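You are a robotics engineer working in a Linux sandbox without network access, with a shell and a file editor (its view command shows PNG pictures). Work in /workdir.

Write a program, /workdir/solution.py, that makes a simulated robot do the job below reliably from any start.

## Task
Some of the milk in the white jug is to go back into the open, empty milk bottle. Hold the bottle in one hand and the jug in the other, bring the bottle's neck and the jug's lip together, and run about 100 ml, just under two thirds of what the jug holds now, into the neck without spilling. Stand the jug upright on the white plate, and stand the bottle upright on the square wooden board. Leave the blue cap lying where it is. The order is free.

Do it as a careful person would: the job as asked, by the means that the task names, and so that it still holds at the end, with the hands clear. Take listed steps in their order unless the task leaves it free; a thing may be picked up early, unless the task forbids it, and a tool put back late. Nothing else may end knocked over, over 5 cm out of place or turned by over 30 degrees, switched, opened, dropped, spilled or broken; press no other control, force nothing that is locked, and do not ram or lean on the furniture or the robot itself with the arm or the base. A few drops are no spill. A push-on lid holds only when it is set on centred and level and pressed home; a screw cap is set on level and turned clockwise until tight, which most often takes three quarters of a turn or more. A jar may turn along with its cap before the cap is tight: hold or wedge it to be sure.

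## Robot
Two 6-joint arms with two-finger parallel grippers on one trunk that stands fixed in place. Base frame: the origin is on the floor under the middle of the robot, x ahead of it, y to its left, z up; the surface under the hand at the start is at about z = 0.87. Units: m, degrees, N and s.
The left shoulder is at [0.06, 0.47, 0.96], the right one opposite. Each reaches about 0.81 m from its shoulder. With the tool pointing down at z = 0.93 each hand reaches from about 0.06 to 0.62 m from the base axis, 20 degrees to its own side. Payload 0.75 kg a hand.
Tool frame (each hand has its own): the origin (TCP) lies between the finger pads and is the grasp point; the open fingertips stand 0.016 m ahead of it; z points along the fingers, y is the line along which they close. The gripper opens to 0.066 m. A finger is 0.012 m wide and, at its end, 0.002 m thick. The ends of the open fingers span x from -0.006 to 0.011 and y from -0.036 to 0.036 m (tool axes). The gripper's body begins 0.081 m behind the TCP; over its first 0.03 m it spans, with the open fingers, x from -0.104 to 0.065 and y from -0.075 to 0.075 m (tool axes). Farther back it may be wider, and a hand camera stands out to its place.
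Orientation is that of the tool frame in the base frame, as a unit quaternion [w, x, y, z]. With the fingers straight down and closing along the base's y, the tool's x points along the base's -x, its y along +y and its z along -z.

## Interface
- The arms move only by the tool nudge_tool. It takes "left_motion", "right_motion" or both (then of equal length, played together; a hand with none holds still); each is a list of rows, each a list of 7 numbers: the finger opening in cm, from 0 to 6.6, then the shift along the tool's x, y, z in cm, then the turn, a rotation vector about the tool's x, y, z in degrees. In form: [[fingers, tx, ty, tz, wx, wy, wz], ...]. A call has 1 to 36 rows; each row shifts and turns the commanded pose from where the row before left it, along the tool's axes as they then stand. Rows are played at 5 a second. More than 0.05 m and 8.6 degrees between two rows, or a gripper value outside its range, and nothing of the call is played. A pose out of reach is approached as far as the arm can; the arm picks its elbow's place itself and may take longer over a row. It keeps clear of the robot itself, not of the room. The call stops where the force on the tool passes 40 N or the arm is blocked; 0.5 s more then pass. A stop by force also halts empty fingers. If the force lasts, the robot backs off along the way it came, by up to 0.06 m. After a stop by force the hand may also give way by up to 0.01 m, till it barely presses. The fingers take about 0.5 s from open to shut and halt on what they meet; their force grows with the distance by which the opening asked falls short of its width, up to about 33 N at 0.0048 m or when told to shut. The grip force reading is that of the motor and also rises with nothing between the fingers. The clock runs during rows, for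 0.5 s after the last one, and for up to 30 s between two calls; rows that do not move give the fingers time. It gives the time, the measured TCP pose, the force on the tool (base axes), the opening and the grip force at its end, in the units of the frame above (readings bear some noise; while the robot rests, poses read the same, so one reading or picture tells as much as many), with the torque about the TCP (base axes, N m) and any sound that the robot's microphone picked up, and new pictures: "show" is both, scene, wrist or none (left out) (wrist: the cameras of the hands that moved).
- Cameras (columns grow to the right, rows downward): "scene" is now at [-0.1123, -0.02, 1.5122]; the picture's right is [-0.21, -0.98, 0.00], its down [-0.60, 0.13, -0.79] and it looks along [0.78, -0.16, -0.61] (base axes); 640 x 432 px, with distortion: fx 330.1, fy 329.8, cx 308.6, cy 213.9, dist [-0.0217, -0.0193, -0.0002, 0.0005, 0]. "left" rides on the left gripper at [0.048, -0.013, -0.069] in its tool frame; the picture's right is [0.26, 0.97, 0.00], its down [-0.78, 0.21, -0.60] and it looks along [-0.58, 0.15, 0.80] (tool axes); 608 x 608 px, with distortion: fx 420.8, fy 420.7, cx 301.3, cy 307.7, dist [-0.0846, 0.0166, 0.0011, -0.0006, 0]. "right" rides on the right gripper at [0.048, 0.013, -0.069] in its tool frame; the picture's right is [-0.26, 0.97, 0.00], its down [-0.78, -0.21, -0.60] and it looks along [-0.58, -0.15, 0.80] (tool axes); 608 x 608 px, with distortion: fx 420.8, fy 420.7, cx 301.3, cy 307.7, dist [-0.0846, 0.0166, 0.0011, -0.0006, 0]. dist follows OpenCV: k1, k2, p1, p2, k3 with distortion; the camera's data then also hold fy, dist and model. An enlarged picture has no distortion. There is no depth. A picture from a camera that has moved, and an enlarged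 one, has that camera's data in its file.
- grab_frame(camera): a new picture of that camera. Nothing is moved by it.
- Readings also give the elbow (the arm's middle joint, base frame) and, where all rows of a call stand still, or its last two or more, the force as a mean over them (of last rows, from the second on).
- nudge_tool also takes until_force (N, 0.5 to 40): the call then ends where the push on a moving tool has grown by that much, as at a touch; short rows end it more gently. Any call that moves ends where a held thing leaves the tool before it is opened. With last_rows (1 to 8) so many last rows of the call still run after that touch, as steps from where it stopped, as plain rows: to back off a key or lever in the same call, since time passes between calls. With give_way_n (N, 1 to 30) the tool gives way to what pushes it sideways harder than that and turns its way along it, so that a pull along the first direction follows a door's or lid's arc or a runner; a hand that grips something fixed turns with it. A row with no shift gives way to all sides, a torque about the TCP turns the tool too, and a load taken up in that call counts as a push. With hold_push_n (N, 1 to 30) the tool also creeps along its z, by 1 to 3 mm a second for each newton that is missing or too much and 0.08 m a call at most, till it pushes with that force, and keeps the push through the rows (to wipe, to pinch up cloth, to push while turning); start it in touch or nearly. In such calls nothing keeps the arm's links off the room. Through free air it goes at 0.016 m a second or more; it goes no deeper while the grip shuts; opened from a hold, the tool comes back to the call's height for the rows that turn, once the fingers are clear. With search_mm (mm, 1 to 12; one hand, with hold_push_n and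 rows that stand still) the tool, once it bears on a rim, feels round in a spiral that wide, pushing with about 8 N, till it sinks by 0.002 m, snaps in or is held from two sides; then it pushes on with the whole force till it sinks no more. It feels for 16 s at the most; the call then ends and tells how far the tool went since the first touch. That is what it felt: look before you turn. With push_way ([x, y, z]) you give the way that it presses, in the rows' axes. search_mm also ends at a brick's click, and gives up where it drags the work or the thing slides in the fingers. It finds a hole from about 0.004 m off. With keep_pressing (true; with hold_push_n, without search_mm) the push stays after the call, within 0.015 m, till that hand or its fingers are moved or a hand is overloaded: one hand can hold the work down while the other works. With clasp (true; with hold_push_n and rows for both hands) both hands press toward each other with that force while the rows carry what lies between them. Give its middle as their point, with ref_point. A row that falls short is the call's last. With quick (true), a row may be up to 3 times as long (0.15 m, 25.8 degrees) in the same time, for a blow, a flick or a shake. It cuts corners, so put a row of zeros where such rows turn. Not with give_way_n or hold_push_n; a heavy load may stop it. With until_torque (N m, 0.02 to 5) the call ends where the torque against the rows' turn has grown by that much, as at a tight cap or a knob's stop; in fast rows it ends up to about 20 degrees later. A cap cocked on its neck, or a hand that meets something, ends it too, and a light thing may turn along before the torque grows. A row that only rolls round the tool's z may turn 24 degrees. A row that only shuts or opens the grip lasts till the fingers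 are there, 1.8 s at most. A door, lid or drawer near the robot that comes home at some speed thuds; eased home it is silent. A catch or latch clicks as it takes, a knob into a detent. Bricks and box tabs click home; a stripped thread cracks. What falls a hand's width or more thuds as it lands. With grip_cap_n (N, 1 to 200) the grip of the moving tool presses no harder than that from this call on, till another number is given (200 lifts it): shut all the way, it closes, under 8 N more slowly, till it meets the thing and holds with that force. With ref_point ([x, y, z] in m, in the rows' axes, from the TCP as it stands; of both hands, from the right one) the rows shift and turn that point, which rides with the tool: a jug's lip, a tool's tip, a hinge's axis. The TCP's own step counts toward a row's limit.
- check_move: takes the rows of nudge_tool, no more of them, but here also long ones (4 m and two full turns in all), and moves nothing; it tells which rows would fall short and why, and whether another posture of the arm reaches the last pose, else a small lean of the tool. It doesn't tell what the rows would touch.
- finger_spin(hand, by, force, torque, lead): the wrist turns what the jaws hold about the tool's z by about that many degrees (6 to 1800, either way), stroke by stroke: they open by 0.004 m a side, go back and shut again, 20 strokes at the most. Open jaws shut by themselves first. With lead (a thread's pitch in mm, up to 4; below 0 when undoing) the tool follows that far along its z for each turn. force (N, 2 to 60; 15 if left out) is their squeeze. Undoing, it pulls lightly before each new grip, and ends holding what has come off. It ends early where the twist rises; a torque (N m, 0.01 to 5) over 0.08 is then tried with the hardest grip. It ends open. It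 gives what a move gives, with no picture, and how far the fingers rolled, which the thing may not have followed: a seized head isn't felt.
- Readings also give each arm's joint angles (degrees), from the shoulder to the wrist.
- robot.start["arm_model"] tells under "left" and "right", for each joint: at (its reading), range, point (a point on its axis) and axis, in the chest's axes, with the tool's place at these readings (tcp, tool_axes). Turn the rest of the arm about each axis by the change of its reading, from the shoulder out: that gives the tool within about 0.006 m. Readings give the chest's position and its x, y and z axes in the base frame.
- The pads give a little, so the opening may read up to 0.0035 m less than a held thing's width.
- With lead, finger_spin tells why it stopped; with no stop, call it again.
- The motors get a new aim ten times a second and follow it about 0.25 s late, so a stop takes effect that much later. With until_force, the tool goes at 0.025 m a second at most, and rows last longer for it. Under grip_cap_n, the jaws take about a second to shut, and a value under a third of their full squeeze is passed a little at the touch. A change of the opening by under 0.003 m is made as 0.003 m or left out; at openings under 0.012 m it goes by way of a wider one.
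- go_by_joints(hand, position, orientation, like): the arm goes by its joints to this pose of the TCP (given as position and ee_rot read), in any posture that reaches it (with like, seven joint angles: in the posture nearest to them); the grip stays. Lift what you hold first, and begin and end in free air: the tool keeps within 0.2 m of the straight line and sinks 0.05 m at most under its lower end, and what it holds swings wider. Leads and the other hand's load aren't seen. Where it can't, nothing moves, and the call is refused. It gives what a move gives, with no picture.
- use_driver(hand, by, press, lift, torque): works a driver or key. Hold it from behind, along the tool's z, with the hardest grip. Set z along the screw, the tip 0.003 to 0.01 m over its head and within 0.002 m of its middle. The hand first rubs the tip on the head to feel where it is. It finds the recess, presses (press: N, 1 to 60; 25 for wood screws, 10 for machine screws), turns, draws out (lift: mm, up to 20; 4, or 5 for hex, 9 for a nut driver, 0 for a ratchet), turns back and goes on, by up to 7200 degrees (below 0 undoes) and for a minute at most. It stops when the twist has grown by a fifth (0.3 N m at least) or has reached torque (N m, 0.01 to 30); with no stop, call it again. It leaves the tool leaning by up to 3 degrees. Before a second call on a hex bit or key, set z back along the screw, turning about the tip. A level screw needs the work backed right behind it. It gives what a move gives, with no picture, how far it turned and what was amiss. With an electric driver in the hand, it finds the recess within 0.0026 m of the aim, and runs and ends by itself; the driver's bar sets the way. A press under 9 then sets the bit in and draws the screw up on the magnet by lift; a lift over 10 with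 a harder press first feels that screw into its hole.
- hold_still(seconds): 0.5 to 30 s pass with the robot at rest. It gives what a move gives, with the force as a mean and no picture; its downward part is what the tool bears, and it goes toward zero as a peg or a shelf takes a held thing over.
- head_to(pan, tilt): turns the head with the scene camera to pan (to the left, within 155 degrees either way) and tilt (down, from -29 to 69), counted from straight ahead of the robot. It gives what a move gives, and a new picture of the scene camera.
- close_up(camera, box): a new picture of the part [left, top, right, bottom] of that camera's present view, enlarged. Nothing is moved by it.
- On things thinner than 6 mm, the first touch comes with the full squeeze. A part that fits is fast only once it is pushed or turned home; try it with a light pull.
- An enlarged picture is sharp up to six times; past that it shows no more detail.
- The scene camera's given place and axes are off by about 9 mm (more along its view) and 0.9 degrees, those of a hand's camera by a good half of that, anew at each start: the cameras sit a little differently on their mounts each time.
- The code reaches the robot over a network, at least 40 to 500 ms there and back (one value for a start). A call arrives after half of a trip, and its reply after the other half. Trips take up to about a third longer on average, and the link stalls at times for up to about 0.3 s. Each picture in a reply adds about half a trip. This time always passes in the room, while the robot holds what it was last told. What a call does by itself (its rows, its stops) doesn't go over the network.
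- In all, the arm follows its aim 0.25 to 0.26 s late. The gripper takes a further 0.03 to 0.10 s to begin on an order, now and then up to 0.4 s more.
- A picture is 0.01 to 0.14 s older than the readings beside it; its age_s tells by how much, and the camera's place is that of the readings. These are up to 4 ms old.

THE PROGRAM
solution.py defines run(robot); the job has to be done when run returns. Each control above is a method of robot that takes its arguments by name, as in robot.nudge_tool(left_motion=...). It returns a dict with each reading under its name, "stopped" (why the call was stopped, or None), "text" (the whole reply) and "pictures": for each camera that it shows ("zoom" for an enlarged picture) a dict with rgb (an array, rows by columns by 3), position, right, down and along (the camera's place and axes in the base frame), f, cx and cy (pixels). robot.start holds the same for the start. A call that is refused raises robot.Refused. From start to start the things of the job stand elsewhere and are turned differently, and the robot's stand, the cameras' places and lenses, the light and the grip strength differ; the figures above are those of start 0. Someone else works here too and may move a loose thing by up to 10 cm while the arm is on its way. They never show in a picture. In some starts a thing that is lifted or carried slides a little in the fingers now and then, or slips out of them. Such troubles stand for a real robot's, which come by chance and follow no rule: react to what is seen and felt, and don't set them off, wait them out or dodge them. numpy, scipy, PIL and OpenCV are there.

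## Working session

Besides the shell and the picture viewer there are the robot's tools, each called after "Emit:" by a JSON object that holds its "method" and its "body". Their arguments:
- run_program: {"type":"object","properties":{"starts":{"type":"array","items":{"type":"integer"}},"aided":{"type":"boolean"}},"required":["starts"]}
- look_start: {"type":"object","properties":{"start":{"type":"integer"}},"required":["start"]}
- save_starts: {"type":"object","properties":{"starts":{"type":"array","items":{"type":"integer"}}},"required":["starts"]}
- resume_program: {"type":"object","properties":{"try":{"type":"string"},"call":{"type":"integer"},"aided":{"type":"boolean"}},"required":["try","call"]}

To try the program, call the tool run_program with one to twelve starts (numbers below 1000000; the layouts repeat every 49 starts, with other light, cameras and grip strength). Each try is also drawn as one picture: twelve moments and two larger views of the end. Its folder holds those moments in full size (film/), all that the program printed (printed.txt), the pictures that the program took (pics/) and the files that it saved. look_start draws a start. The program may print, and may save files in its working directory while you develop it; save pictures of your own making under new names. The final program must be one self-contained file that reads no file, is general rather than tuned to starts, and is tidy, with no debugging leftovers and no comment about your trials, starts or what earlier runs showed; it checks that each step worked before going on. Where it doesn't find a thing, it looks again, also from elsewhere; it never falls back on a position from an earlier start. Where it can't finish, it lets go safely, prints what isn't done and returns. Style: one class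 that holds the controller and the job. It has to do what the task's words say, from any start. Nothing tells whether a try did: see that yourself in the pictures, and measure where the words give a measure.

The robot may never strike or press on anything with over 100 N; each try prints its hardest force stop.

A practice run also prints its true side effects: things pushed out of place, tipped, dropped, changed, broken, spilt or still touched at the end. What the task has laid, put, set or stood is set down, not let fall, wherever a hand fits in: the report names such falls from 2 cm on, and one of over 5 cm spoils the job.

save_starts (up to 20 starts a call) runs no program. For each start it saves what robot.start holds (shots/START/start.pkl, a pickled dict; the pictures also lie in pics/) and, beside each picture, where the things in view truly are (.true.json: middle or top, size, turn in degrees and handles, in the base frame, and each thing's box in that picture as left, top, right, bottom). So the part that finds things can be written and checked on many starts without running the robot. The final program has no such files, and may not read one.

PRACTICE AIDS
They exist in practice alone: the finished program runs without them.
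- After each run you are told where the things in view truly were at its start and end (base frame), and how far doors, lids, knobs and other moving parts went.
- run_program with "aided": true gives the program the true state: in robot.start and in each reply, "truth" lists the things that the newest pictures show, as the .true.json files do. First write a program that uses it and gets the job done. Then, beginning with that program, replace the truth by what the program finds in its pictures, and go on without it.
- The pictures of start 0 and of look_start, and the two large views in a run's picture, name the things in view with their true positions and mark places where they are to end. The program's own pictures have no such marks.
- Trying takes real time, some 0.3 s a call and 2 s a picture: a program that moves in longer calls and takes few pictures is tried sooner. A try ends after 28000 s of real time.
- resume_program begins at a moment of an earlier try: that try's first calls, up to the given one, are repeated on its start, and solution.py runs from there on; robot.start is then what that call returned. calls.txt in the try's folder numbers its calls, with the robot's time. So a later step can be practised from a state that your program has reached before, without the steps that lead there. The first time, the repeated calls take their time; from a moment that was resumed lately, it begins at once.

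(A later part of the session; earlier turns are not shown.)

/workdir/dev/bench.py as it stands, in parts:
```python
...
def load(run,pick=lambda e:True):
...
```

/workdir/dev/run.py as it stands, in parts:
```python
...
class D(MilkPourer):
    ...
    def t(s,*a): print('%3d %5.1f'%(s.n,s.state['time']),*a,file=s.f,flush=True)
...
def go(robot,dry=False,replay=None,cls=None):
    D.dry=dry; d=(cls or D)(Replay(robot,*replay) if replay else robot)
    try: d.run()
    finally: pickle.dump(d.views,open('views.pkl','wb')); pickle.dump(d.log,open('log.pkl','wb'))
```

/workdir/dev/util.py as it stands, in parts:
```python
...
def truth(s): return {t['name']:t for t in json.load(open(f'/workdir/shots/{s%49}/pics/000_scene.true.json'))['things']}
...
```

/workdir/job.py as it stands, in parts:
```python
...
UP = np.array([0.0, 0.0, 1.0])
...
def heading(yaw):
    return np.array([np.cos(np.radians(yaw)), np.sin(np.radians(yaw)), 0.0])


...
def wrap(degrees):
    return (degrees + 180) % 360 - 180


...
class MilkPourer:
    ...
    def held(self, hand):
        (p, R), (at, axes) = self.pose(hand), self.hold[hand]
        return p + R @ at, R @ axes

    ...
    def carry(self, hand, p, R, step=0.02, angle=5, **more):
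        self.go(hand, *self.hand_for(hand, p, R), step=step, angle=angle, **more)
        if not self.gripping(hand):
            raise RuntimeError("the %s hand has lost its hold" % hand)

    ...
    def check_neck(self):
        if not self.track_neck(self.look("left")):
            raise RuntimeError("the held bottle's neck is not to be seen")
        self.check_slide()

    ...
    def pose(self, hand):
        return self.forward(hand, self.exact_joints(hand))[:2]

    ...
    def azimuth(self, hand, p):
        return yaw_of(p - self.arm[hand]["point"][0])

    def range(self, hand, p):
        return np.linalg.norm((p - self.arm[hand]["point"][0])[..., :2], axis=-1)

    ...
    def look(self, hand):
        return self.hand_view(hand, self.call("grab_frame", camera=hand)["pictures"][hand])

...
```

Emit:
{"method": "run_program", "body": {"starts": [146,164,167,168,176,177,178,159,150,151], "aided": true}}

```text
start 146: the program ran to its end; ended at 253 s after 196 calls; force stops 0; side effects: none; picture: runs/042_start146/film.png
truly, at the start (base frame, m): milk bottle middle [0.588, 0.085, 0.991], turned -109.0 degrees; plastic water jug middle [0.466, -0.251, 0.935], turned 11.0 degrees; side plate middle [0.718, -0.184, 0.88], turned 95.0 degrees; veneered panel middle [0.463, 0.305, 0.879], turned 101.0 degrees; dish cloth middle [0.482, -0.518, 0.871], its own corners [[0.576, -0.617, 0.871], [0.582, -0.429, 0.871], [0.394, -0.422, 0.871], [0.388, -0.61, 0.871]], 100% lying open; sandwich press switch middle [0.629, 0.44, 0.898], turned to -7.0 degrees (shut -7.0, open 7.0)
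truly, at the end (base frame, m): milk bottle middle [0.469, 0.302, 1.009], turned -107.0 degrees; plastic water jug middle [0.72, -0.202, 0.941], turned -82.0 degrees; side plate middle [0.718, -0.184, 0.88], turned 95.0 degrees; veneered panel middle [0.463, 0.305, 0.879], turned 101.0 degrees; dish cloth middle [0.482, -0.518, 0.871], its own corners [[0.576, -0.617, 0.871], [0.582, -0.429, 0.871], [0.394, -0.422, 0.871], [0.388, -0.61, 0.871]], 100% lying open
truly, parts that move: sandwich press switch turns from -7 (shut) to 7 (open) degrees: -7 at the start, -7 to -7 on the way, -7 at the end; radio volume knob turns from 0 (shut) to 270 (open) degrees: 0 at the start, 0 to 0 on the way, 0 at the end; radio tuning knob turns from 0 (shut) to 270 (open) degrees: 0 at the start, 0 to 0 on the way, 0 at the end; kitchen scale tare button slides from 0 (shut) to 2 (open) mm: -0 at the start, -0 to -0 on the way, -0 at the end; sandwich press plate turns from 0 (shut) to 100 (open) degrees: -0 at the start, -0 to -0 on the way, -0 at the end
   ! STOP 70 stopped in row 5 (left hand): the held thing left the tool; the commanded pose is now the measured one
Trouble: the left hand was stopped: stopped in row 5 (left hand): the held thing left the tool; the commanded pose is now the measured one
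Poured 96 of 165 ml.
The bottle stands 7 mm from the middle of the board.
The jug stands 3 mm from the middle of the plate.
The job is done.

start 164: the program ran to its end; ended at 271 s after 186 calls; force stops 0; side effects: none; picture: runs/042_start164/film.png
truly, at the start (base frame, m): milk bottle middle [0.439, 0.004, 0.991], turned -95.0 degrees; plastic water jug middle [0.43, -0.171, 0.935], turned -98.0 degrees; side plate middle [0.608, -0.135, 0.88], turned 90.0 degrees; veneered panel middle [0.419, 0.211, 0.879], turned 98.0 degrees; dish cloth middle [0.382, -0.668, 0.871], its own corners [[0.476, -0.767, 0.871], [0.482, -0.579, 0.871], [0.294, -0.572, 0.871], [0.288, -0.76, 0.871]], 100% lying open; sandwich press switch middle [0.529, 0.29, 0.898], turned to -7.0 degrees (shut -7.0, open 7.0); sandwich press plate middle [0.643, 0.4, 0.963], turned to -0.0 degrees (shut 0.0, open 100.0); lid middle [0.32, -0.17, 0.877], turned 90.0 degrees; packet of digestives middle [0.569, -0.68, 0.903], turned -100.0 degrees; sandwich press middle [0.666, 0.4, 0.904], turned -90.0 degrees
truly, at the end (base frame, m): milk bottle middle [0.425, 0.21, 1.009], turned -90.0 degrees; plastic water jug middle [0.619, -0.149, 0.941], turned -53.0 degrees; side plate middle [0.608, -0.135, 0.88], turned 90.0 degrees; veneered panel middle [0.419, 0.211, 0.879], turned 98.0 degrees; dish cloth middle [0.382, -0.668, 0.871], its own corners [[0.476, -0.767, 0.871], [0.482, -0.579, 0.871], [0.294, -0.572, 0.871], [0.288, -0.76, 0.871]], 100% lying open; sandwich press plate middle [0.643, 0.4, 0.963], turned to -0.0 degrees (shut 0.0, open 100.0); lid middle [0.32, -0.17, 0.877], turned 90.0 degrees; packet of digestives middle [0.569, -0.68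, 0.903], turned -100.0 degrees; sandwich press middle [0.666, 0.4, 0.904], turned -90.0 degrees
truly, parts that move: sandwich press switch turns from -7 (shut) to 7 (open) degrees: -7 at the start, -7 to -7 on the way, -7 at the end; sandwich press plate turns from 0 (shut) to 100 (open) degrees: -0 at the start, -0 to -0 on the way, -0 at the end; kitchen scale tare button slides from 0 (shut) to 2 (open) mm: -0 at the start, -0 to -0 on the way, -0 at the end; radio volume knob turns from 0 (shut) to 270 (open) degrees: 0 at the start, 0 to 0 on the way, 0 at the end
   ! STOP 60 stopped in row 4 (left hand): the held thing left the tool; the commanded pose is now the measured one
Trouble: the left hand was stopped: stopped in row 4 (left hand): the held thing left the tool; the commanded pose is now the measured one
Poured 103 of 164 ml.
The bottle stands 3 mm from the middle of the board.
The jug stands 1 mm from the middle of the plate.
The job is done.

start 167: the program ran to its end; ended at 196 s after 157 calls; force stops 0; side effects: none; picture: runs/042_start167/film.png
truly, at the start (base frame, m): milk bottle middle [0.508, -0.015, 0.991], turned -164.0 degrees; plastic water jug middle [0.442, -0.303, 0.935], turned -162.0 degrees; side plate middle [0.662, -0.219, 0.88], turned -91.0 degrees; veneered panel middle [0.491, 0.219, 0.879], turned 134.0 degrees; dish cloth middle [0.432, -0.568, 0.871], its own corners [[0.526, -0.667, 0.871], [0.532, -0.479, 0.871], [0.344, -0.472, 0.871], [0.338, -0.66, 0.871]], 100% lying open; sandwich press switch middle [0.579, 0.39, 0.898], turned to -7.0 degrees (shut -7.0, open 7.0); packet of digestives middle [0.619, -0.58, 0.903], turned -100.0 degrees; sandwich press plate middle [0.693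, 0.5, 0.963], turned to -0.0 degrees (shut 0.0, open 100.0)
truly, at the end (base frame, m): milk bottle middle [0.495, 0.214, 1.009], turned -147.0 degrees; plastic water jug middle [0.671, -0.235, 0.941], turned -58.0 degrees; side plate middle [0.662, -0.219, 0.88], turned -91.0 degrees; veneered panel middle [0.491, 0.219, 0.879], turned 134.0 degrees; dish cloth middle [0.432, -0.568, 0.871], its own corners [[0.526, -0.667, 0.871], [0.532, -0.479, 0.871], [0.344, -0.472, 0.871], [0.338, -0.66, 0.871]], 100% lying open; sandwich press switch middle [0.579, 0.39, 0.898], turned to -7.0 degrees (shut -7.0, open 7.0); packet of digestives middle [0.619, -0.58, 0.903], turned -100.0 degrees; sandwich press plate middle [0.693, 0.5, 0.963], turned to -0.0 degrees (shut 0.0, open 100.0)
truly, parts that move: sandwich press switch turns from -7 (shut) to 7 (open) degrees: -7 at the start, -7 to -7 on the way, -7 at the end; sandwich press plate turns from 0 (shut) to 100 (open) degrees: -0 at the start, -0 to -0 on the way, -0 at the end; radio volume knob turns from 0 (shut) to 270 (open) degrees: 0 at the start, 0 to 0 on the way, 0 at the end; radio tuning knob turns from 0 (shut) to 270 (open) degrees: 0 at the start, 0 to 0 on the way, 0 at the end; kitchen scale tare button slides from 0 (shut) to 2 (open) mm: -0 at the start, -0 to -0 on the way, -0 at the end
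Poured 105 of 164 ml.
The bottle stands 6 mm from the middle of the board.
The jug stands 1 mm from the middle of the plate.
The job is done.

start 168: the program ran to its end; ended at 185 s after 157 calls; force stops 0; side effects: none; picture: runs/042_start168/film.png
truly, at the start (base frame, m): milk bottle middle [0.332, 0.139, 0.991], turned -18.0 degrees; plastic water jug middle [0.409, -0.121, 0.935], turned 85.0 degrees; side plate middle [0.604, -0.093, 0.88], turned 82.0 degrees; veneered panel middle [0.386, 0.409, 0.879], turned 0.0 degrees; dish cloth middle [0.382, -0.518, 0.871], its own corners [[0.476, -0.617, 0.871], [0.482, -0.429, 0.871], [0.294, -0.422, 0.871], [0.288, -0.61, 0.871]], 100% lying open; sandwich press switch middle [0.529, 0.44, 0.898], turned to -7.0 degrees (shut -7.0, open 7.0); packet of digestives middle [0.569, -0.53, 0.903], turned -100.0 degrees; sandwich press plate middle [0.643, 0.55, 0.963], turned to -0.0 degrees (shut 0.0, open 100.0); sandwich press middle [0.666, 0.55, 0.904], turned -90.0 degrees
truly, at the end (base frame, m): milk bottle middle [0.39, 0.407, 1.009], turned 26.0 degrees; plastic water jug middle [0.617, -0.104, 0.941], turned -43.0 degrees; side plate middle [0.604, -0.093, 0.88], turned 82.0 degrees; veneered panel middle [0.386, 0.409, 0.879], turned 0.0 degrees; dish cloth middle [0.382, -0.518, 0.871], its own corners [[0.476, -0.617, 0.871], [0.482, -0.429, 0.871], [0.294, -0.422, 0.871], [0.288, -0.61, 0.871]], 100% lying open; packet of digestives middle [0.569, -0.53, 0.903], turned -100.0 degrees; sandwich press plate middle [0.643, 0.55, 0.963], turned to -0.0 degrees (shut 0.0, open 100.0); sandwich press middle [0.666, 0.55, 0.904], turned -90.0 degrees
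truly, parts that move: sandwich press switch turns from -7 (shut) to 7 (open) degrees: -7 at the start, -7 to -7 on the way, -7 at the end; sandwich press plate turns from 0 (shut) to 100 (open) degrees: -0 at the start, -0 to -0 on the way, -0 at the end; kitchen scale tare button slides from 0 (shut) to 2 (open) mm: -0 at the start, -0 to -0 on the way, -0 at the end; radio volume knob turns from 0 (shut) to 270 (open) degrees: 0 at the start, 0 to 0 on the way, 0 at the end; radio tuning knob turns from 0 (shut) to 270 (open) degrees: 0 at the start, 0 to 0 on the way, 0 at the end
Poured 99 of 164 ml.
The bottle stands 4 mm from the middle of the board.
The jug stands 1 mm from the middle of the plate.
The job is done.

start 176: the program ran to its end; ended at 187 s after 161 calls; force stops 0; side effects: none; picture: runs/042_start176/film.png
truly, at the start (base frame, m): milk bottle middle [0.447, -0.101, 0.991], turned -106.0 degrees; plastic water jug middle [0.36, -0.279, 0.935], turned -86.0 degrees; side plate middle [0.62, -0.213, 0.88], turned 90.0 degrees; veneered panel middle [0.397, 0.274, 0.879], turned 136.0 degrees; dish cloth middle [0.382, -0.468, 0.871], its own corners [[0.476, -0.567, 0.871], [0.482, -0.379, 0.871], [0.294, -0.372, 0.871], [0.288, -0.56, 0.871]], 100% lying open; sandwich press switch middle [0.529, 0.49, 0.898], turned to -7.0 degrees (shut -7.0, open 7.0); packet of digestives middle [0.569, -0.48, 0.903], turned -100.0 degrees; sandwich press plate middle [0.643, 0.6, 0.963], turned to -0.0 degrees (shut 0.0, open 100.0)
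truly, at the end (base frame, m): milk bottle middle [0.401, 0.271, 1.009], turned -80.0 degrees; plastic water jug middle [0.627, -0.226, 0.941], turned -53.0 degrees; side plate middle [0.62, -0.213, 0.88], turned 90.0 degrees; veneered panel middle [0.397, 0.274, 0.879], turned 135.0 degrees; dish cloth middle [0.382, -0.468, 0.871], its own corners [[0.476, -0.567, 0.871], [0.482, -0.379, 0.871], [0.294, -0.372, 0.871], [0.288, -0.56, 0.871]], 100% lying open; sandwich press switch middle [0.529, 0.49, 0.898], turned to -7.0 degrees (shut -7.0, open 7.0); packet of digestives middle [0.569, -0.48, 0.903], turned -100.0 degrees; sandwich press plate middle [0.643, 0.6, 0.963], turned to -0.0 degrees (shut 0.0, open 100.0)
truly, parts that move: sandwich press switch turns from -7 (shut) to 7 (open) degrees: -7 at the start, -7 to -7 on the way, -7 at the end; sandwich press plate turns from 0 (shut) to 100 (open) degrees: -0 at the start, -0 to -0 on the way, -0 at the end; radio tuning knob turns from 0 (shut) to 270 (open) degrees: 0 at the start, 0 to 0 on the way, 0 at the end; radio volume knob turns from 0 (shut) to 270 (open) degrees: 0 at the start, 0 to 0 on the way, 0 at the end; kitchen scale tare button slides from 0 (shut) to 2 (open) mm: -0 at the start, -0 to -0 on the way, -0 at the end
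Poured 105 of 165 ml.
The bottle stands 5 mm from the middle of the board.
The jug stands 2 mm from the middle of the plate.
The job is done.

start 177: the program ran to its end; ended at 227 s after 157 calls; force stops 0; side effects: none; picture: runs/042_start177/film.png
truly, at the start (base frame, m): milk bottle middle [0.525, 0.069, 0.991], turned 176.0 degrees; plastic water jug middle [0.446, -0.331, 0.935], turned -88.0 degrees; side plate middle [0.655, -0.172, 0.88], turned -83.0 degrees; veneered panel middle [0.52, 0.243, 0.879], turned -94.0 degrees; dish cloth middle [0.432, -0.518, 0.871], its own corners [[0.526, -0.617, 0.871], [0.532, -0.429, 0.871], [0.344, -0.422, 0.871], [0.338, -0.61, 0.871]], 100% lying open; sandwich press switch middle [0.579, 0.44, 0.898], turned to -7.0 degrees (shut -7.0, open 7.0); packet of digestives middle [0.619, -0.53, 0.903], turned -100.0 degrees; sandwich press plate middle [0.693, 0.55, 0.963], turned to -0.0 degrees (shut 0.0, open 100.0)
truly, at the end (base frame, m): milk bottle middle [0.52, 0.239, 1.009], turned -169.0 degrees; plastic water jug middle [0.665, -0.187, 0.941], turned -53.0 degrees; side plate middle [0.655, -0.172, 0.88], turned -83.0 degrees; veneered panel middle [0.52, 0.243, 0.879], turned -95.0 degrees; dish cloth middle [0.432, -0.518, 0.871], its own corners [[0.526, -0.617, 0.871], [0.532, -0.429, 0.871], [0.344, -0.422, 0.871], [0.338, -0.61, 0.871]], 100% lying open; sandwich press switch middle [0.579, 0.44, 0.898], turned to -7.0 degrees (shut -7.0, open 7.0); packet of digestives middle [0.619, -0.53, 0.903], turned -100.0 degrees
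truly, parts that move: sandwich press switch turns from -7 (shut) to 7 (open) degrees: -7 at the start, -7 to -7 on the way, -7 at the end; sandwich press plate turns from 0 (shut) to 100 (open) degrees: -0 at the start, -0 to -0 on the way, -0 at the end; radio volume knob turns from 0 (shut) to 270 (open) degrees: 0 at the start, 0 to 0 on the way, 0 at the end; radio tuning knob turns from 0 (shut) to 270 (open) degrees: 0 at the start, 0 to 0 on the way, 0 at the end; kitchen scale tare button slides from 0 (shut) to 2 (open) mm: -0 at the start, -0 to -0 on the way, -0 at the end
Poured 105 of 164 ml.
The bottle stands 5 mm from the middle of the board.
The jug stands 0 mm from the middle of the plate.
The job is done.

start 178: the program ran to its end; ended at 242 s after 157 calls; force stops 0; side effects: none; picture: runs/042_start178/film.png
truly, at the start (base frame, m): milk bottle middle [0.564, 0.153, 0.991], turned -154.0 degrees; plastic water jug middle [0.448, -0.17, 0.935], turned 30.0 degrees; side plate middle [0.661, -0.046, 0.88], turned 87.0 degrees; veneered panel middle [0.389, 0.459, 0.879], turned 80.0 degrees; dish cloth middle [0.432, -0.468, 0.871], its own corners [[0.526, -0.567, 0.871], [0.532, -0.379, 0.871], [0.344, -0.372, 0.871], [0.338, -0.56, 0.871]], 100% lying open; sandwich press switch middle [0.579, 0.49, 0.898], turned to -7.0 degrees (shut -7.0, open 7.0); packet of digestives middle [0.619, -0.48, 0.903], turned -100.0 degrees
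truly, at the end (base frame, m): milk bottle middle [0.384, 0.454, 1.009], turned -124.0 degrees; plastic water jug middle [0.676, -0.058, 0.941], turned -44.0 degrees; side plate middle [0.661, -0.046, 0.88], turned 87.0 degrees; veneered panel middle [0.389, 0.459, 0.879], turned 80.0 degrees; dish cloth middle [0.432, -0.468, 0.871], its own corners [[0.526, -0.567, 0.871], [0.532, -0.379, 0.871], [0.344, -0.372, 0.871], [0.338, -0.56, 0.871]], 100% lying open; sandwich press switch middle [0.579, 0.49, 0.898], turned to -7.0 degrees (shut -7.0, open 7.0); packet of digestives middle [0.619, -0.48, 0.903], turned -100.0 degrees
truly, parts that move: sandwich press switch turns from -7 (shut) to 7 (open) degrees: -7 at the start, -7 to -7 on the way, -7 at the end; radio volume knob turns from 0 (shut) to 270 (open) degrees: 0 at the start, 0 to 0 on the way, 0 at the end; kitchen scale tare button slides from 0 (shut) to 2 (open) mm: -0 at the start, -0 to -0 on the way, -0 at the end; radio tuning knob turns from 0 (shut) to 270 (open) degrees: 0 at the start, 0 to 0 on the way, 0 at the end; sandwich press plate turns from 0 (shut) to 100 (open) degrees: -0 at the start, -0 to -0 on the way, -0 at the end
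Poured 99 of 163 ml.
The bottle stands 8 mm from the middle of the board.
The jug stands 1 mm from the middle of the plate.
The job is done.

start 159: the program ran to its end; ended at 204 s after 184 calls; force stops 0; side effects: none; picture: runs/042_start159/film.png
truly, at the start (base frame, m): milk bottle middle [0.528, -0.117, 0.991], turned -105.0 degrees; plastic water jug middle [0.378, -0.4, 0.935], turned -3.0 degrees; side plate middle [0.584, -0.32, 0.88], turned -179.0 degrees; veneered panel middle [0.398, 0.079, 0.879], turned -16.0 degrees; dish cloth middle [0.382, -0.568, 0.871], its own corners [[0.476, -0.667, 0.871], [0.482, -0.479, 0.871], [0.294, -0.472, 0.871], [0.288, -0.66, 0.871]], 100% lying open; sandwich press switch middle [0.529, 0.39, 0.898], turned to -7.0 degrees (shut -7.0, open 7.0); packet of digestives middle [0.569, -0.58, 0.903], turned -100.0 degrees; sandwich press plate middle [0.643, 0.5, 0.963], turned to -0.0 degrees (shut 0.0, open 100.0); sandwich press middle [0.666, 0.5, 0.904], turned -90.0 degrees
truly, at the end (base frame, m): milk bottle middle [0.401, 0.078, 1.009], turned -104.0 degrees; plastic water jug middle [0.596, -0.334, 0.941], turned -61.0 degrees; side plate middle [0.584, -0.32, 0.88], turned -179.0 degrees; veneered panel middle [0.398, 0.079, 0.879], turned -16.0 degrees; dish cloth middle [0.382, -0.568, 0.871], its own corners [[0.476, -0.667, 0.871], [0.482, -0.479, 0.871], [0.294, -0.472, 0.871], [0.288, -0.66, 0.871]], 100% lying open; sandwich press switch middle [0.529, 0.39, 0.898], turned to -7.0 degrees (shut -7.0, open 7.0); packet of digestives middle [0.569, -0.58, 0.903], turned -100.0 degrees; sandwich press plate middle [0.643, 0.5, 0.963], turned to -0.0 degrees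 (shut 0.0, open 100.0); sandwich press middle [0.666, 0.5, 0.904], turned -90.0 degrees
truly, parts that move: sandwich press switch turns from -7 (shut) to 7 (open) degrees: -7 at the start, -7 to -7 on the way, -7 at the end; sandwich press plate turns from 0 (shut) to 100 (open) degrees: -0 at the start, -0 to -0 on the way, -0 at the end; radio volume knob turns from 0 (shut) to 270 (open) degrees: 0 at the start, 0 to 0 on the way, 0 at the end; radio tuning knob turns from 0 (shut) to 270 (open) degrees: 0 at the start, 0 to 0 on the way, 0 at the end
   ! STOP 59 stopped in row 4 (left hand): the held thing left the tool; the commanded pose is now the measured one
Trouble: the left hand was stopped: stopped in row 4 (left hand): the held thing left the tool; the commanded pose is now the measured one
Poured 102 of 164 ml.
The bottle stands 1 mm from the middle of the board.
The jug stands 3 mm from the middle of the plate.
The job is done.

start 150: the program ran to its end; ended at 204 s after 160 calls; force stops 0; side effects: none; picture: runs/042_start150/film.png
truly, at the start (base frame, m): milk bottle middle [0.546, 0.096, 0.991], turned -46.0 degrees; plastic water jug middle [0.458, -0.255, 0.935], turned 78.0 degrees; side plate middle [0.67, -0.116, 0.88], turned 90.0 degrees; veneered panel middle [0.526, 0.287, 0.879], turned 107.0 degrees; dish cloth middle [0.432, -0.518, 0.871], its own corners [[0.526, -0.617, 0.871], [0.532, -0.429, 0.871], [0.344, -0.422, 0.871], [0.338, -0.61, 0.871]], 100% lying open; sandwich press switch middle [0.579, 0.44, 0.898], turned to -7.0 degrees (shut -7.0, open 7.0); packet of digestives middle [0.619, -0.53, 0.903], turned -100.0 degrees; sandwich press plate middle [0.693, 0.55, 0.963], turned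 to -0.0 degrees (shut 0.0, open 100.0)
truly, at the end (base frame, m): milk bottle middle [0.525, 0.286, 1.009], turned -21.0 degrees; plastic water jug middle [0.68, -0.127, 0.941], turned -50.0 degrees; side plate middle [0.67, -0.116, 0.88], turned 90.0 degrees; veneered panel middle [0.526, 0.287, 0.879], turned 107.0 degrees; dish cloth middle [0.432, -0.518, 0.871], its own corners [[0.526, -0.617, 0.871], [0.532, -0.429, 0.871], [0.344, -0.422, 0.871], [0.338, -0.61, 0.871]], 100% lying open; sandwich press switch middle [0.579, 0.44, 0.898], turned to -7.0 degrees (shut -7.0, open 7.0); packet of digestives middle [0.619, -0.53, 0.903], turned -100.0 degrees
truly, parts that move: sandwich press switch turns from -7 (shut) to 7 (open) degrees: -7 at the start, -7 to -7 on the way, -7 at the end; sandwich press plate turns from 0 (shut) to 100 (open) degrees: -0 at the start, -0 to -0 on the way, -0 at the end; radio volume knob turns from 0 (shut) to 270 (open) degrees: 0 at the start, 0 to 0 on the way, 0 at the end; radio tuning knob turns from 0 (shut) to 270 (open) degrees: 0 at the start, 0 to 0 on the way, 0 at the end; kitchen scale tare button slides from 0 (shut) to 2 (open) mm: -0 at the start, -0 to -0 on the way, -0 at the end
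Poured 102 of 164 ml.
The bottle stands 2 mm from the middle of the board.
The jug stands 3 mm from the middle of the plate.
The job is done.

start 151: the program ran to its end; ended at 222 s after 159 calls; force stops 0; side effects: none; picture: runs/042_start151/film.png
truly, at the start (base frame, m): milk bottle middle [0.509, -0.084, 0.991], turned 25.0 degrees; plastic water jug middle [0.41, -0.307, 0.935], turned 35.0 degrees; side plate middle [0.674, -0.302, 0.88], turned 105.0 degrees; veneered panel middle [0.536, 0.182, 0.879], turned 177.0 degrees; dish cloth middle [0.432, -0.568, 0.871], its own corners [[0.526, -0.667, 0.871], [0.532, -0.479, 0.871], [0.344, -0.472, 0.871], [0.338, -0.66, 0.871]], 100% lying open; sandwich press switch middle [0.579, 0.39, 0.898], turned to -7.0 degrees (shut -7.0, open 7.0); packet of digestives middle [0.619, -0.58, 0.903], turned -100.0 degrees; sandwich press plate middle [0.693, 0.5, 0.963], turned to -0.0 degrees (shut 0.0, open 100.0)
truly, at the end (base frame, m): milk bottle middle [0.545, 0.183, 1.009], turned 45.0 degrees; plastic water jug middle [0.678, -0.316, 0.941], turned -62.0 degrees; side plate middle [0.674, -0.302, 0.88], turned 105.0 degrees; veneered panel middle [0.536, 0.182, 0.879], turned 177.0 degrees; dish cloth middle [0.432, -0.568, 0.871], its own corners [[0.526, -0.667, 0.871], [0.532, -0.479, 0.871], [0.344, -0.472, 0.871], [0.338, -0.66, 0.871]], 100% lying open; sandwich press switch middle [0.579, 0.39, 0.898], turned to -7.0 degrees (shut -7.0, open 7.0); packet of digestives middle [0.619, -0.58, 0.903], turned -100.0 degrees; sandwich press plate middle [0.693, 0.5, 0.963], turned to -0.0 degrees (shut 0.0, open 100.0)
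truly, parts that move: sandwich press switch turns from -7 (shut) to 7 (open) degrees: -7 at the start, -7 to -7 on the way, -7 at the end; sandwich press plate turns from 0 (shut) to 100 (open) degrees: -0 at the start, -0 to -0 on the way, -0 at the end; radio volume knob turns from 0 (shut) to 270 (open) degrees: 0 at the start, 0 to 0 on the way, 0 at the end; radio tuning knob turns from 0 (shut) to 270 (open) degrees: 0 at the start, 0 to 0 on the way, 0 at the end; kitchen scale tare button slides from 0 (shut) to 2 (open) mm: -0 at the start, -0 to -0 on the way, -0 at the end
Poured 104 of 162 ml.
The bottle stands 3 mm from the middle of the board.
The jug stands 2 mm from the middle of the plate.
The job is done.
```

```bash
cd /workdir && for r in 042_start146 042_start164 042_start159 042_start176; do echo == $r; awk '/take_bottle/{c++} c>=1' runs/$r/trace.txt | grep -E "mv l|STOP|lift_bottle|take_bottle|track_neck|sight neck" | head -26 | cut -c1-150 | sed 's/T \[.*//' | awk 'NR>4'; done 2>&1 | head -100
```

```text
== 042_start146
 60  71.9     mv l 2 [0.551  0.0948 1.1125] [ 47  19  82 -81  30 -94] w 0.066 F [-11.6, 10.7, -2.0]
 61  71.9   fit36 sight neck 0.59 [0.5831 0.0844 1.1109] d [-0.6 -0.5 -1. ] tilt 0.6 yaw -0 
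 62  73.5     mv l 3 [0.5781 0.0872 1.1018] [ 45  25  76 -80  29 -97] w 0.066 F [-13.0, 11.2, -2.0]
 63  75.6     mv l 6 [0.5786 0.0869 1.1029] [ 45  25  76 -80  29 -97] w 0.0359 F [-3.0, 4.2, -0.6]
 64  75.6   fit37 sight neck 0.61 [0.5845 0.0851 1.1106] d [ 0.8 -0.1  0.1] tilt 0.3 yaw -0 
 67  79.3 lift_bottle
 68  82.6     mv l 11 [0.5772 0.0871 1.1028] [ 45  25  76 -78  29 -98] w 0.0359 F [8.5, -7.9, -6.0]
 69  82.6   fit39 track_neck neck 0.60 [0.5831 0.0854 1.1104] d [-0.   0.1 -0. ] tilt 0.2 yaw -0 
 70  85.1    ! STOP stopped in row 5 (left hand): the held thing left the tool; the commanded pose is now the measured one
 70  85.1     mv l 5 [0.5685 0.0942 1.136 ] [  46   21   75  -73   30 -104] w 0.0122 F [-0.8, 1.9, -0.3]
 70  85.1   EXC lift_bottle the left hand was stopped: stopped in row 5 (left hand): the held thing left the tool; the commanded pose is now the measu
 73  88.8     mv l 4 [0.5685 0.0942 1.1371] [  46   21   75  -74   30 -104] w 0.066 F [0.5, 2.5, -6.1]
 74  90.5     mv l 5 [0.5152 0.1121 1.1674] [ 49  10  86 -79  33 -97] w 0.066 F [14.1, -13.7, 1.6]
 75  91.4     mv l 1 [0.5019 0.1142 1.1975] [  50    8   83  -69   36 -108] w 0.066 F [2.2, -1.6, -7.4]
 76  99.3     mv l 36 [0.2979 0.4702 1.1643] [ -1 -20  90   1 109  -2] w 0.066 F [11.2, -0.3, 7.1]
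 76  99.3 take_bottle
 79 107.8     mv l 36 [0.4729 0.0812 1.2047] [  60   18   67  -71   61 -107] w 0.066 F [-9.0, 14.6, -6.7]
 86 111.9     mv l 4 [0.5161 0.0888 1.1202] [ 55  22  77 -80  52 -91] w 0.066 F [-0.2, -1.3, 4.5]
 88 113.4     mv l 2 [0.5478 0.0892 1.1144] [ 52  26  71 -79  50 -94] w 0.066 F [-12.0, 12.9, -3.0]
 89 113.4   fit52 sight neck 0.65 [0.5813 0.0871 1.1111] d [ 0.1  0.2 -0.9] tilt 0.1 yaw -0 
 90 115.0     mv l 3 [0.5749 0.0877 1.103 ] [ 50  30  67 -78  48 -95] w 0.066 F [-14.1, 14.0, -2.6]
 91 116.9     mv l 6 [0.5751 0.0874 1.1034] [ 50  30  66 -78  48 -96] w 0.0352 F [2.2, -2.0, -0.8]
== 042_start164
 50  75.9     mv l 2 [0.4267 0.0341 1.1117] [ 63   9  97 -88  31 -84] w 0.0659 F [-7.4, 13.4, -0.6]
 51  75.9   fit29 sight neck 0.59 [0.456  0.0172 1.1122] d [-0.3  0.3  0.4] tilt 0.5 yaw 2 
 52  77.8     mv l 3 [0.4521 0.0211 1.1043] [ 61  14  92 -88  29 -85] w 0.0659 F [-10.4, 13.5, -1.3]
 53  79.8     mv l 6 [0.4525 0.0205 1.1051] [ 61  14  92 -89  29 -84] w 0.0351 F [2.6, -4.0, 1.3]
 54  79.8   fit30 sight neck 0.69 [0.4573 0.0177 1.1122] d [0.7 0.8 0.5] tilt 0.4 yaw 2 
 57  84.8 lift_bottle
 58  88.4     mv l 11 [0.4513 0.0217 1.1058] [ 61  14  92 -86  29 -87] w 0.0351 F [3.7, -2.9, -8.9]
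 59  88.4   fit32 track_neck neck 0.64 [0.456  0.0189 1.1129] d [-0.2  0.1  0.1] tilt 0.7 yaw 2 
 60  91.4    ! STOP stopped in row 4 (left hand): the held thing left the tool; the commanded pose is now the measured one
 60  91.4     mv l 4 [0.4432 0.0309 1.1407] [ 61  10  91 -80  30 -94] w 0.0066 F [1.1, 0.0, 0.8]
 60  91.4   EXC lift_bottle the left hand was stopped: stopped in row 4 (left hand): the held thing left the tool; the commanded pose is now the measu
 62  94.5     mv l 4 [0.4432 0.0311 1.1409] [ 61  10  91 -80  30 -94] w 0.0657 F [6.1, -10.8, -0.5]
 63  96.4     mv l 5 [0.3951 0.0608 1.1656] [ 66   0 100 -81  34 -92] w 0.0657 F [9.0, -14.9, 2.6]
 64  97.7     mv l 2 [0.3822 0.0661 1.2015] [  67   -3   96  -70   37 -105] w 0.0657 F [2.9, -0.9, -8.1]
 65 105.7     mv l 36 [0.3483 0.4715 1.1507] [  7 -17  91  -8  99 -15] w 0.0657 F [2.8, -1.2, -7.2]
 66 107.2     mv l 3 [0.3082 0.4808 1.1604] [ -2 -20  91   1 108  -2] w 0.0657 F [3.9, -0.7, -5.5]
 66 107.2 take_bottle
 69 115.0     mv l 29 [0.348 0.041 1.212] [  78    7   81  -73   63 -101] w 0.0657 F [-2.8, 16.9, -6.8]
 76 120.8     mv l 4 [0.3857 0.0372 1.122 ] [ 73  11  93 -82  54 -84] w 0.0657 F [-0.2, -1.9, 6.9]
 78 122.6     mv l 2 [0.4207 0.0294 1.1154] [ 69  15  88 -82  51 -86] w 0.0657 F [-7.3, 15.0, -3.3]
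 79 122.6   fit45 sight neck 0.54 [0.4539 0.0222 1.1112] d [ 1.   0.5 -1.2] tilt 0.2 yaw 0 
 80 124.7     mv l 3 [0.4489 0.0234 1.1039] [ 66  19  85 -82  48 -86] w 0.0657 F [-8.0, 14.8, -1.5]
== 042_start159
 49  52.4     mv l 2 [ 0.5042 -0.0911  1.1084] [  58   37   55  -64   23 -112] w 0.066 F [-11.1, 20.9, -1.8]
 50  52.4   fit34 sight neck 0.73 [ 0.533  -0.1115  1.11  ] d [-0.  -0.2 -0.3] tilt 0.6 yaw 1 
 51  53.7     mv l 3 [ 0.5281 -0.1076  1.1005] [  57   46   41  -54   25 -124] w 0.066 F [-13.1, 23.2, -2.6]
 52  55.5     mv l 6 [ 0.5289 -0.1075  1.1044] [  57   46   40  -53   26 -124] w 0.0348 F [-0.6, -1.1, 2.6]
 53  55.5   fit35 sight neck 0.76 [ 0.5333 -0.1109  1.1098] d [ 0.3  0.8 -0.2] tilt 0.1 yaw 1 
 56  59.7 lift_bottle
 57  62.7     mv l 11 [ 0.5283 -0.1071  1.1045] [  57   46   40  -52   26 -126] w 0.0348 F [15.2, -25.4, -2.2]
 58  62.7   fit37 track_neck neck 0.71 [ 0.5327 -0.1104  1.11  ] d [-0.1  0.1  0.1] tilt 0.2 yaw 1 
 59  65.2    ! STOP stopped in row 4 (left hand): the held thing left the tool; the commanded pose is now the measured one
 59  65.2     mv l 4 [ 0.5217 -0.0991  1.1304] [  57   43   40  -47   29 -131] w 0.0 F [-8.5, 16.2, -5.4]
 59  65.2   EXC lift_bottle the left hand was stopped: stopped in row 4 (left hand): the held thing left the tool; the commanded pose is now the measu
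 61  67.5     mv l 4 [ 0.5207 -0.1     1.1327] [  57   43   40  -46   28 -131] w 0.0658 F [11.0, -20.6, 0.1]
 62  69.1     mv l 5 [ 0.4755 -0.0656  1.1659] [  59   27   61  -61   25 -115] w 0.0658 F [12.5, -22.7, 2.6]
 63  69.9     mv l 1 [ 0.4618 -0.0582  1.1935] [  60   25   60  -54   29 -123] w 0.0658 F [1.5, -0.5, -7.8]
 64  77.9     mv l 36 [0.3892 0.4446 1.1579] [ 10 -12  85  -8  94 -24] w 0.0658 F [13.9, -3.9, 8.0]
 65  80.1     mv l 8 [0.3013 0.4736 1.16  ] [ -2 -20  91   2 108  -2] w 0.0658 F [12.2, 0.1, 9.1]
 65  80.1 take_bottle
 68  88.2     mv l 36 [0.5157 0.1038 1.1925] [ 49  13  69 -43  46 -99] w 0.0658 F [-11.5, 13.7, -7.2]
 69  90.8     mv l 9 [ 0.4419 -0.0501  1.2041] [  62   21   64  -55   30 -123] w 0.0658 F [-7.7, 18.9, -8.0]
 76  93.5     mv l 4 [ 0.4761 -0.0652  1.1157] [ 60  28  69 -78  23 -97] w 0.0658 F [-1.0, -2.1, 5.6]
 78  94.7     mv l 2 [ 0.5053 -0.084   1.1097] [  58   36   58  -68   23 -108] w 0.0658 F [-11.8, 18.1, -0.9]
 79  94.7   fit45 sight neck 0.70 [ 0.5324 -0.1039  1.11  ] d [-0.1 -0.5  0.1] tilt 0.3 yaw -0 
== 042_start176
 51  60.7     mv l 2 [ 0.4187 -0.0831  1.1108] [  66   26   72  -73   30 -103] w 0.0659 F [-8.6, 16.9, -2.5]
 52  60.7   fit32 sight neck 0.58 [ 0.4459 -0.1032  1.1119] d [ 0.6  0.7 -0. ] tilt 0.3 yaw 0 
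 53  62.5     mv l 3 [ 0.4404 -0.1028  1.1026] [  64   32   63  -69   29 -107] w 0.0659 F [-7.5, 14.7, -1.9]
 54  63.3     mv l 1 [ 0.4409 -0.1011  1.1   ] [  64   32   64  -69   29 -107] w 0.0659 F [9.5, -21.9, -1.5]
 55  64.2     mv l 1 [ 0.4405 -0.099   1.1042] [  64   31   64  -70   29 -106] w 0.0659 F [8.1, -16.0, -2.1]
 56  66.2     mv l 6 [ 0.4406 -0.0988  1.1036] [  64   31   64  -70   29 -107] w 0.0363 F [3.0, -6.2, 0.8]
 57  66.2   fit33 sight neck 0.57 [ 0.4472 -0.1034  1.1115] d [0.9 0.  0.3] tilt 0.4 yaw 0 
 60  69.8 lift_bottle
 61  73.0     mv l 11 [ 0.4413 -0.0952  1.1047] [  64   31   64  -67   30 -110] w 0.0357 F [1.1, -0.5, -8.8]
 62  73.0   fit35 track_neck neck 0.56 [ 0.4478 -0.0996  1.1124] d [-0.1  0.3 -0.1] tilt 0.5 yaw 1 
 63  74.7     mv l 4 [ 0.4353 -0.0884  1.1381] [  64   28   63  -63   32 -114] w 0.0357 F [1.4, -0.9, -8.8]
 64  76.0     mv l 3 [ 0.3839 -0.0934  1.1362] [  69   23   72  -68   30 -109] w 0.0357 F [8.6, -22.9, 0.9]
 65  76.9     mv l 1 [ 0.3832 -0.0932  1.1345] [  69   23   72  -68   30 -109] w 0.0357 F [-0.4, 0.6, -4.1]
 66  76.9   fit36 track_neck neck 0.68 [ 0.3893 -0.098   1.1423] d [-0.1  0.1  0.1] tilt 0.9 yaw -4 
 78  92.7   fit40 track_neck neck 0.65 [ 0.3892 -0.0973  1.1444] d [-0.  -0.  -0.1] tilt 1.1 yaw -4 
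 80  94.4   fit42 track_neck neck 0.66 [ 0.3892 -0.0972  1.1445] d [-0.  0. -0.] tilt 1.1 yaw -4 
 82  96.2   fit44 track_neck neck 0.63 [ 0.3891 -0.0972  1.1447] d [-0.  0.  0.] tilt 1.2 yaw -4 
 84  97.7   fit46 track_neck neck 0.63 [ 0.3891 -0.0971  1.1448] d [ 0. -0. -0.] tilt 1.2 yaw -4 
 87  99.2   fit49 track_neck neck 0.53 [ 0.3891 -0.0971  1.1449] d [-0. -0. -0.] tilt 1.2 yaw -4 
 89 100.8   fit51 track_neck neck 0.53 [ 0.3891 -0.0972  1.1448] d [ 0.  -0.1 -0.1] tilt 1.3 yaw -4 
 92 102.8   fit54 track_neck neck 0.55 [ 0.389  -0.0973  1.1449] d [-0.  0.  0.] tilt 1.2 yaw -4 
 94 104.3   fit56 track_neck neck 0.48 [ 0.3891 -0.0973  1.1449] d [ 0. -0. -0.] tilt 1.2 yaw -4 
```

```bash
cd /workdir && cat > dev/slips.py <<'E'
import glob,re,pickle,numpy as np,sys
sys.path.insert(0,'/workdir'); from job import wrap
from scipy.spatial.transform import Rotation as Ro
rows=[]
for d in sorted(glob.glob('runs/0[234]*')):
    try: log=pickle.load(open(d+'/log.pkl','rb')); L=open(d+'/trace.txt').read().split('\n')
    except Exception: continue
    if log[0].get('time',0)>0: continue
    for i,l in enumerate(L):
        if l.endswith(' lift_bottle'):
            n=int(l.split()[0]); st=[r for r in log[:n+1] if 'left_position' in r][-1]
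            T=[t for r in log[:n+1] for t in r.get('truth',[]) or [] if t['name']=='milk bottle']
            if not T: continue
            q=st['left_ee_rot']; R=Ro.from_quat(q[1:]+q[:1]).as_matrix(); y=np.degrees(np.arctan2(R[1,2],R[0,2]))
            nxt='\n'.join(L[i:i+9]); w=[r['left_width'] for r in log[n:n+5] if 'left_position' in r]
            g=[r['left_gripper_force'] for r in log[n:n+5] if 'left_position' in r]
            rows.append((round(wrap(T[-1]['yaw']-y)),d[5:].replace('_start','_'),st['left_width'],st['left_gripper_force'],'SLIP' if 'left the tool' in nxt else 'slid' if 'slid' in nxt else ''))
for r in sorted(rows): print('%d %s %.1f %.0f %s'%(r[0],r[1],1000*r[2],r[3],r[4]),end=' | ')
E
python3 dev/slips.py
```

```text
-175 041_144 35.3 13  | -174 032_74 37.0 12  | -163 042_177 35.0 12  | -162 041_149 34.8 17  | -154 041_143 35.6 13  | -142 042_178 35.3 15  | -141 026_31 35.9 13  | -140 026_47 35.7 13  | -140 027_47 34.7 13  | -140 030_47 35.4 16  | -137 042_167 34.8 16  | -128 032_76 35.3 12  | -124 030_9 35.7 13 SLIP | -120 030_9 35.2 13  | -119 026_9 35.8 13  | -118 026_9 35.7 13  | -112 027_9 35.0 13  | -112 028_9 35.0 13  | -112 029_9 35.0 13  | -107 041_146 34.5 13  | -107 042_146 34.7 12  | -103 041_157 35.7 15  | -93 042_146 35.9 13 SLIP | -80 042_164 34.9 14  | -74 032_75 34.6 15  | -74 041_61 34.6 13 slid | -72 042_159 35.5 13  | -69 041_61 34.8 12  | -69 042_159 34.8 14 SLIP | -69 042_176 35.7 12  | -68 041_61 35.8 15 SLIP | -66 030_12 35.2 12  | -66 032_19 35.8 13  | -65 031_18 35.5 14  | -64 025_17 35.8 13  | -64 042_164 35.1 14 SLIP | -61 027_12 35.6 13  | -50 032_19 35.8 14 SLIP | -37 031_11 34.8 14  | -29 031_3 35.6 14  | -28 042_150 35.9 12  | -22 035_136 34.8 12  | -22 036_136 34.8 12  | -22 037_136 34.8 12  | -22 038_136 34.8 12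  | -22 039_136 34.8 12  | 10 031_14 35.5 16  | 11 041_152 34.9 13  | 12 030_28 38.3 14  | 13 026_21 34.8 13  | 14 042_168 35.0 16  | 16 026_5 35.6 16  | 18 032_16 34.6 16  | 25 032_15 35.3 12  | 28 033_71 35.7 13  | 51 031_13 34.8 15  | 52 032_72 35.1 16  | 56 042_151 35.6 16  | 57 031_4 35.7 14  | 103 040_141 34.6 16  | 108 031_6 34.7 16  | 114 041_155 35.5 13  | 116 027_44 35.1 16  | 117 040_142 35.4 14  | 123 041_148 35.5 12  | 126 032_73 35.5 13  | 131 032_81 34.7 13  | 131 033_32 35.1 13  | 133 031_7 34.7 15  | 159 041_147 35.3 12  | 160 025_0 35.0 16  | 
```

```bash
cd /workdir && sed -n 66,72p runs/042_start146/calls.txt | cut -c1-200; cat > solution.py <<'E'
import sys; sys.path.insert(0,'/workdir/dev')
from run import *
class X(D):
    def lift_bottle(s):
        p,R=s.held('left'); way=UP-0.4*heading(s.azimuth('left',p))
        s.carry('left',p+0.009*way,R,step=0.0009); s.check_neck()
        for k in range(1,9):
            try: s.carry('left',p+0.003*k*way,R,step=0.003)
            except RuntimeError as e: print(e); break
            v=s.look('left'); r=s.log[-1]; t=s.truth['milk bottle']
            print(k,np.round(s.pose('left')[0],4),s.state['left_width'],s.state['left_gripper_force'],t['centre'],t['tilt'],t['yaw'])
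        raise SystemExit
def run(robot):
    try: go(robot,replay=('042_start146',69),cls=X)
    except SystemExit: pass
E
```

```text
66 79.3 s nudge_tool
67 79.5 s close_up
68 82.6 s nudge_tool
69 82.8 s grab_frame
70 85.1 s nudge_tool
71 86.2 s nudge_tool
72 87.3 s nudge_tool
```

Emit:
{"method": "resume_program", "body": {"try": "042_start146", "call": 69, "aided": true}}

```text
start 146: the program ran to its end; ended at 100 s after 16 calls; force stops 0; side effects: milk is still touched; water jug is still touched; picture: runs/043_start146/film.png
truly, at the start (base frame, m): milk bottle middle [0.588, 0.085, 0.991], turned -109.0 degrees; plastic water jug middle [0.466, -0.251, 0.935], turned 11.0 degrees; side plate middle [0.718, -0.184, 0.88], turned 95.0 degrees; veneered panel middle [0.463, 0.305, 0.879], turned 101.0 degrees; dish cloth middle [0.482, -0.518, 0.871], its own corners [[0.576, -0.617, 0.871], [0.582, -0.429, 0.871], [0.394, -0.422, 0.871], [0.388, -0.61, 0.871]], 100% lying open; sandwich press switch middle [0.629, 0.44, 0.898], turned to -7.0 degrees (shut -7.0, open 7.0)
truly, at the end (base frame, m): milk bottle middle [0.582, 0.091, 1.01], turned -109.0 degrees; plastic water jug middle [0.437, -0.339, 0.981], turned -18.0 degrees; side plate middle [0.718, -0.184, 0.88], turned 95.0 degrees; veneered panel middle [0.463, 0.305, 0.879], turned 101.0 degrees; dish cloth middle [0.482, -0.518, 0.871], its own corners [[0.576, -0.617, 0.871], [0.582, -0.429, 0.871], [0.394, -0.422, 0.871], [0.388, -0.61, 0.871]], 100% lying open; packet of digestives middle [0.669, -0.53, 0.903], turned -100.0 degrees; kitchen scale tare button middle [0.724, 0.175, 0.889], slid to -0.0 (shut 0.0, open 0.002); lid middle [0.42,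 -0.02, 0.877], turned 90.0 degrees; kitchen scale middle [0.81, 0.23, 0.879], turned -90.0 degrees; radio volume knob middle [0.826, -0.578, 0.926], turned to 0.0 degrees (shut 0.0, open 270.0); tea box middle [0.87, -0.107, 0.909], turned -90.0 degrees; radio middle [0.882, -0.531, 0.966], turned -95.0 degrees; radio tuning knob middle [0.822, -0.625, 0.926], turned to 0.0 degrees (shut 0.0, open 270.0)
truly, parts that move: sandwich press switch turns from -7 (shut) to 7 (open) degrees: -7 at the start, -7 to -7 on the way, -7 at the end; radio volume knob turns from 0 (shut) to 270 (open) degrees: 0 at the start, 0 to 0 on the way, 0 at the end; radio tuning knob turns from 0 (shut) to 270 (open) degrees: 0 at the start, 0 to 0 on the way, 0 at the end; kitchen scale tare button slides from 0 (shut) to 2 (open) mm: -0 at the start, -0 to -0 on the way, -0 at the end
1 [0.5777 0.089  1.1087] 0.0357 16.6 [0.588, 0.086, 0.992] 1 -109.0
2 [0.5769 0.0866 1.1087] 0.0357 16.6 [0.587, 0.083, 0.992] 1 -110.0
3 [0.576  0.089  1.1095] 0.0357 17.0 [0.585, 0.086, 0.993] 1 -109.0
4 [0.5755 0.0892 1.1158] 0.0357 16.7 [0.585, 0.086, 0.999] 1 -110.0
5 [0.5743 0.0901 1.12  ] 0.0357 16.0 [0.585, 0.086, 1.004] 1 -109.0
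6 [0.5729 0.091  1.123 ] 0.0357 16.4 [0.583, 0.087, 1.006] 1 -110.0
7 [0.5727 0.0931 1.1255] 0.0357 16.2 [0.584, 0.09, 1.009] 1 -109.0
8 [0.5715 0.0932 1.1264] 0.0357 15.8 [0.582, 0.091, 1.01] 0 -109.0
```

```bash
cd /workdir && cat > solution.py <<'E'
import sys; sys.path.insert(0,'/workdir/dev')
from run import *
class X(D):
    def lift_bottle(s):
        try: super().lift_bottle()
        except RuntimeError as e: print(e)
        v=s.look('left'); t=s.truth['milk bottle']
        print(np.round(s.pose('left')[0],4),s.state['left_width'],s.state['left_gripper_force'],t['centre'],t['tilt'],t['yaw'])
        raise SystemExit
def run(robot):
    try: go(robot,replay=('042_start146',69),cls=X)
    except SystemExit: pass
E
python3 - <<'E'
import pickle
log=pickle.load(open('/workdir/runs/042_start146/log.pkl','rb'))
for n in (63,68,70,71): print(n,[l for l in log[n]['text'].split('\n') if l.startswith(('left_w','left_g','left_t','stop','sound','time')) or 'sound' in l])
E
python3 -c "
import cv2,numpy as np,glob
fs=sorted(glob.glob('/workdir/runs/042_start146/f03[79]*'))+sorted(glob.glob('/workdir/runs/042_start164/f032*'))+sorted(glob.glob('/workdir/runs/042_start159/f037*'))+sorted(glob.glob('/workdir/runs/042_start176/f035*'))+sorted(glob.glob('/workdir/runs/042_start146/f05[34]*'))[:1]
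ims=[cv2.resize(cv2.imread(f),(560,560)) for f in fs]
cv2.imwrite('/tmp/a.png',np.vstack([np.hstack(ims[:3]),np.hstack(ims[3:6])]))"
```

```text
63 ['time: 75.6', 'left_wrist_force: [-3.0, 4.2, -0.6]', 'left_torque: [-0.09, 0.07, -0.08]', 'left_width: 0.0359', 'left_gripper_force: 13.3']
68 ['time: 82.6', 'left_wrist_force: [8.5, -7.9, -6.0]', 'left_torque: [-0.07, -0.07, -0.36]', 'left_width: 0.0359', 'left_gripper_force: 12.7']
70 ['time: 85.1', 'left_wrist_force: [-0.8, 1.9, -0.3]', 'left_torque: [-0.02, 0.01, -0.1]', 'left_width: 0.0122', 'left_gripper_force: 0.1', 'stopped in row 5 (left hand): the held thing left the tool; the commanded pose is now the measured one']
71 ['time: 86.2', 'left_wrist_force: [-1.8, 1.5, -0.6]', 'left_torque: [-0.03, -0.03, -0.13]', 'left_width: 0.0009', 'left_gripper_force: 0.1']
```

Emit:
{"method": "resume_program", "body": {"try": "042_start146", "call": 69, "aided": true}}

```text
start 146: the program ran to its end; ended at 93 s after 2 calls; force stops 0; side effects: milk is still touched; water jug is still touched; picture: runs/044_start146/film.png
truly, at the start (base frame, m): milk bottle middle [0.588, 0.085, 0.991], turned -109.0 degrees; plastic water jug middle [0.466, -0.251, 0.935], turned 11.0 degrees; side plate middle [0.718, -0.184, 0.88], turned 95.0 degrees; veneered panel middle [0.463, 0.305, 0.879], turned 101.0 degrees; dish cloth middle [0.482, -0.518, 0.871], its own corners [[0.576, -0.617, 0.871], [0.582, -0.429, 0.871], [0.394, -0.422, 0.871], [0.388, -0.61, 0.871]], 100% lying open; sandwich press switch middle [0.629, 0.44, 0.898], turned to -7.0 degrees (shut -7.0, open 7.0)
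truly, at the end (base frame, m): milk bottle middle [0.581, 0.091, 1.006], turned -108.0 degrees; plastic water jug middle [0.437, -0.338, 0.982], turned -18.0 degrees; side plate middle [0.718, -0.184, 0.88], turned 95.0 degrees; veneered panel middle [0.463, 0.305, 0.879], turned 101.0 degrees; dish cloth middle [0.482, -0.518, 0.871], its own corners [[0.576, -0.617, 0.871], [0.582, -0.429, 0.871], [0.394, -0.422, 0.871], [0.388, -0.61, 0.871]], 100% lying open; packet of digestives middle [0.669, -0.53, 0.903], turned -100.0 degrees; kitchen scale tare button middle [0.724, 0.175, 0.889], slid to -0.0 (shut 0.0, open 0.002); lid middle [0.42, -0.02, 0.877], turned 90.0 degrees; kitchen scale middle [0.81, 0.23, 0.879], turned -90.0 degrees; radio volume knob middle [0.826, -0.578, 0.926], turned to 0.0 degrees (shut 0.0, open 270.0); radio middle [0.882, -0.531, 0.966], turned -95.0 degrees; radio tuning knob middle [0.822, -0.625, 0.926], turned to 0.0 degrees (shut 0.0, open 270.0); tea box middle [0.87, -0.107, 0.909], turned -90.0 degrees
truly, parts that move: sandwich press switch turns from -7 (shut) to 7 (open) degrees: -7 at the start, -7 to -7 on the way, -7 at the end; kitchen scale tare button slides from 0 (shut) to 2 (open) mm: -0 at the start, -0 to -0 on the way, -0 at the end; radio volume knob turns from 0 (shut) to 270 (open) degrees: 0 at the start, 0 to 0 on the way, 0 at the end; radio tuning knob turns from 0 (shut) to 270 (open) degrees: 0 at the start, 0 to 0 on the way, 0 at the end
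[0.5686 0.0942 1.1324] 0.0354 16.1 [0.581, 0.091, 1.005] 1 -108.0
```

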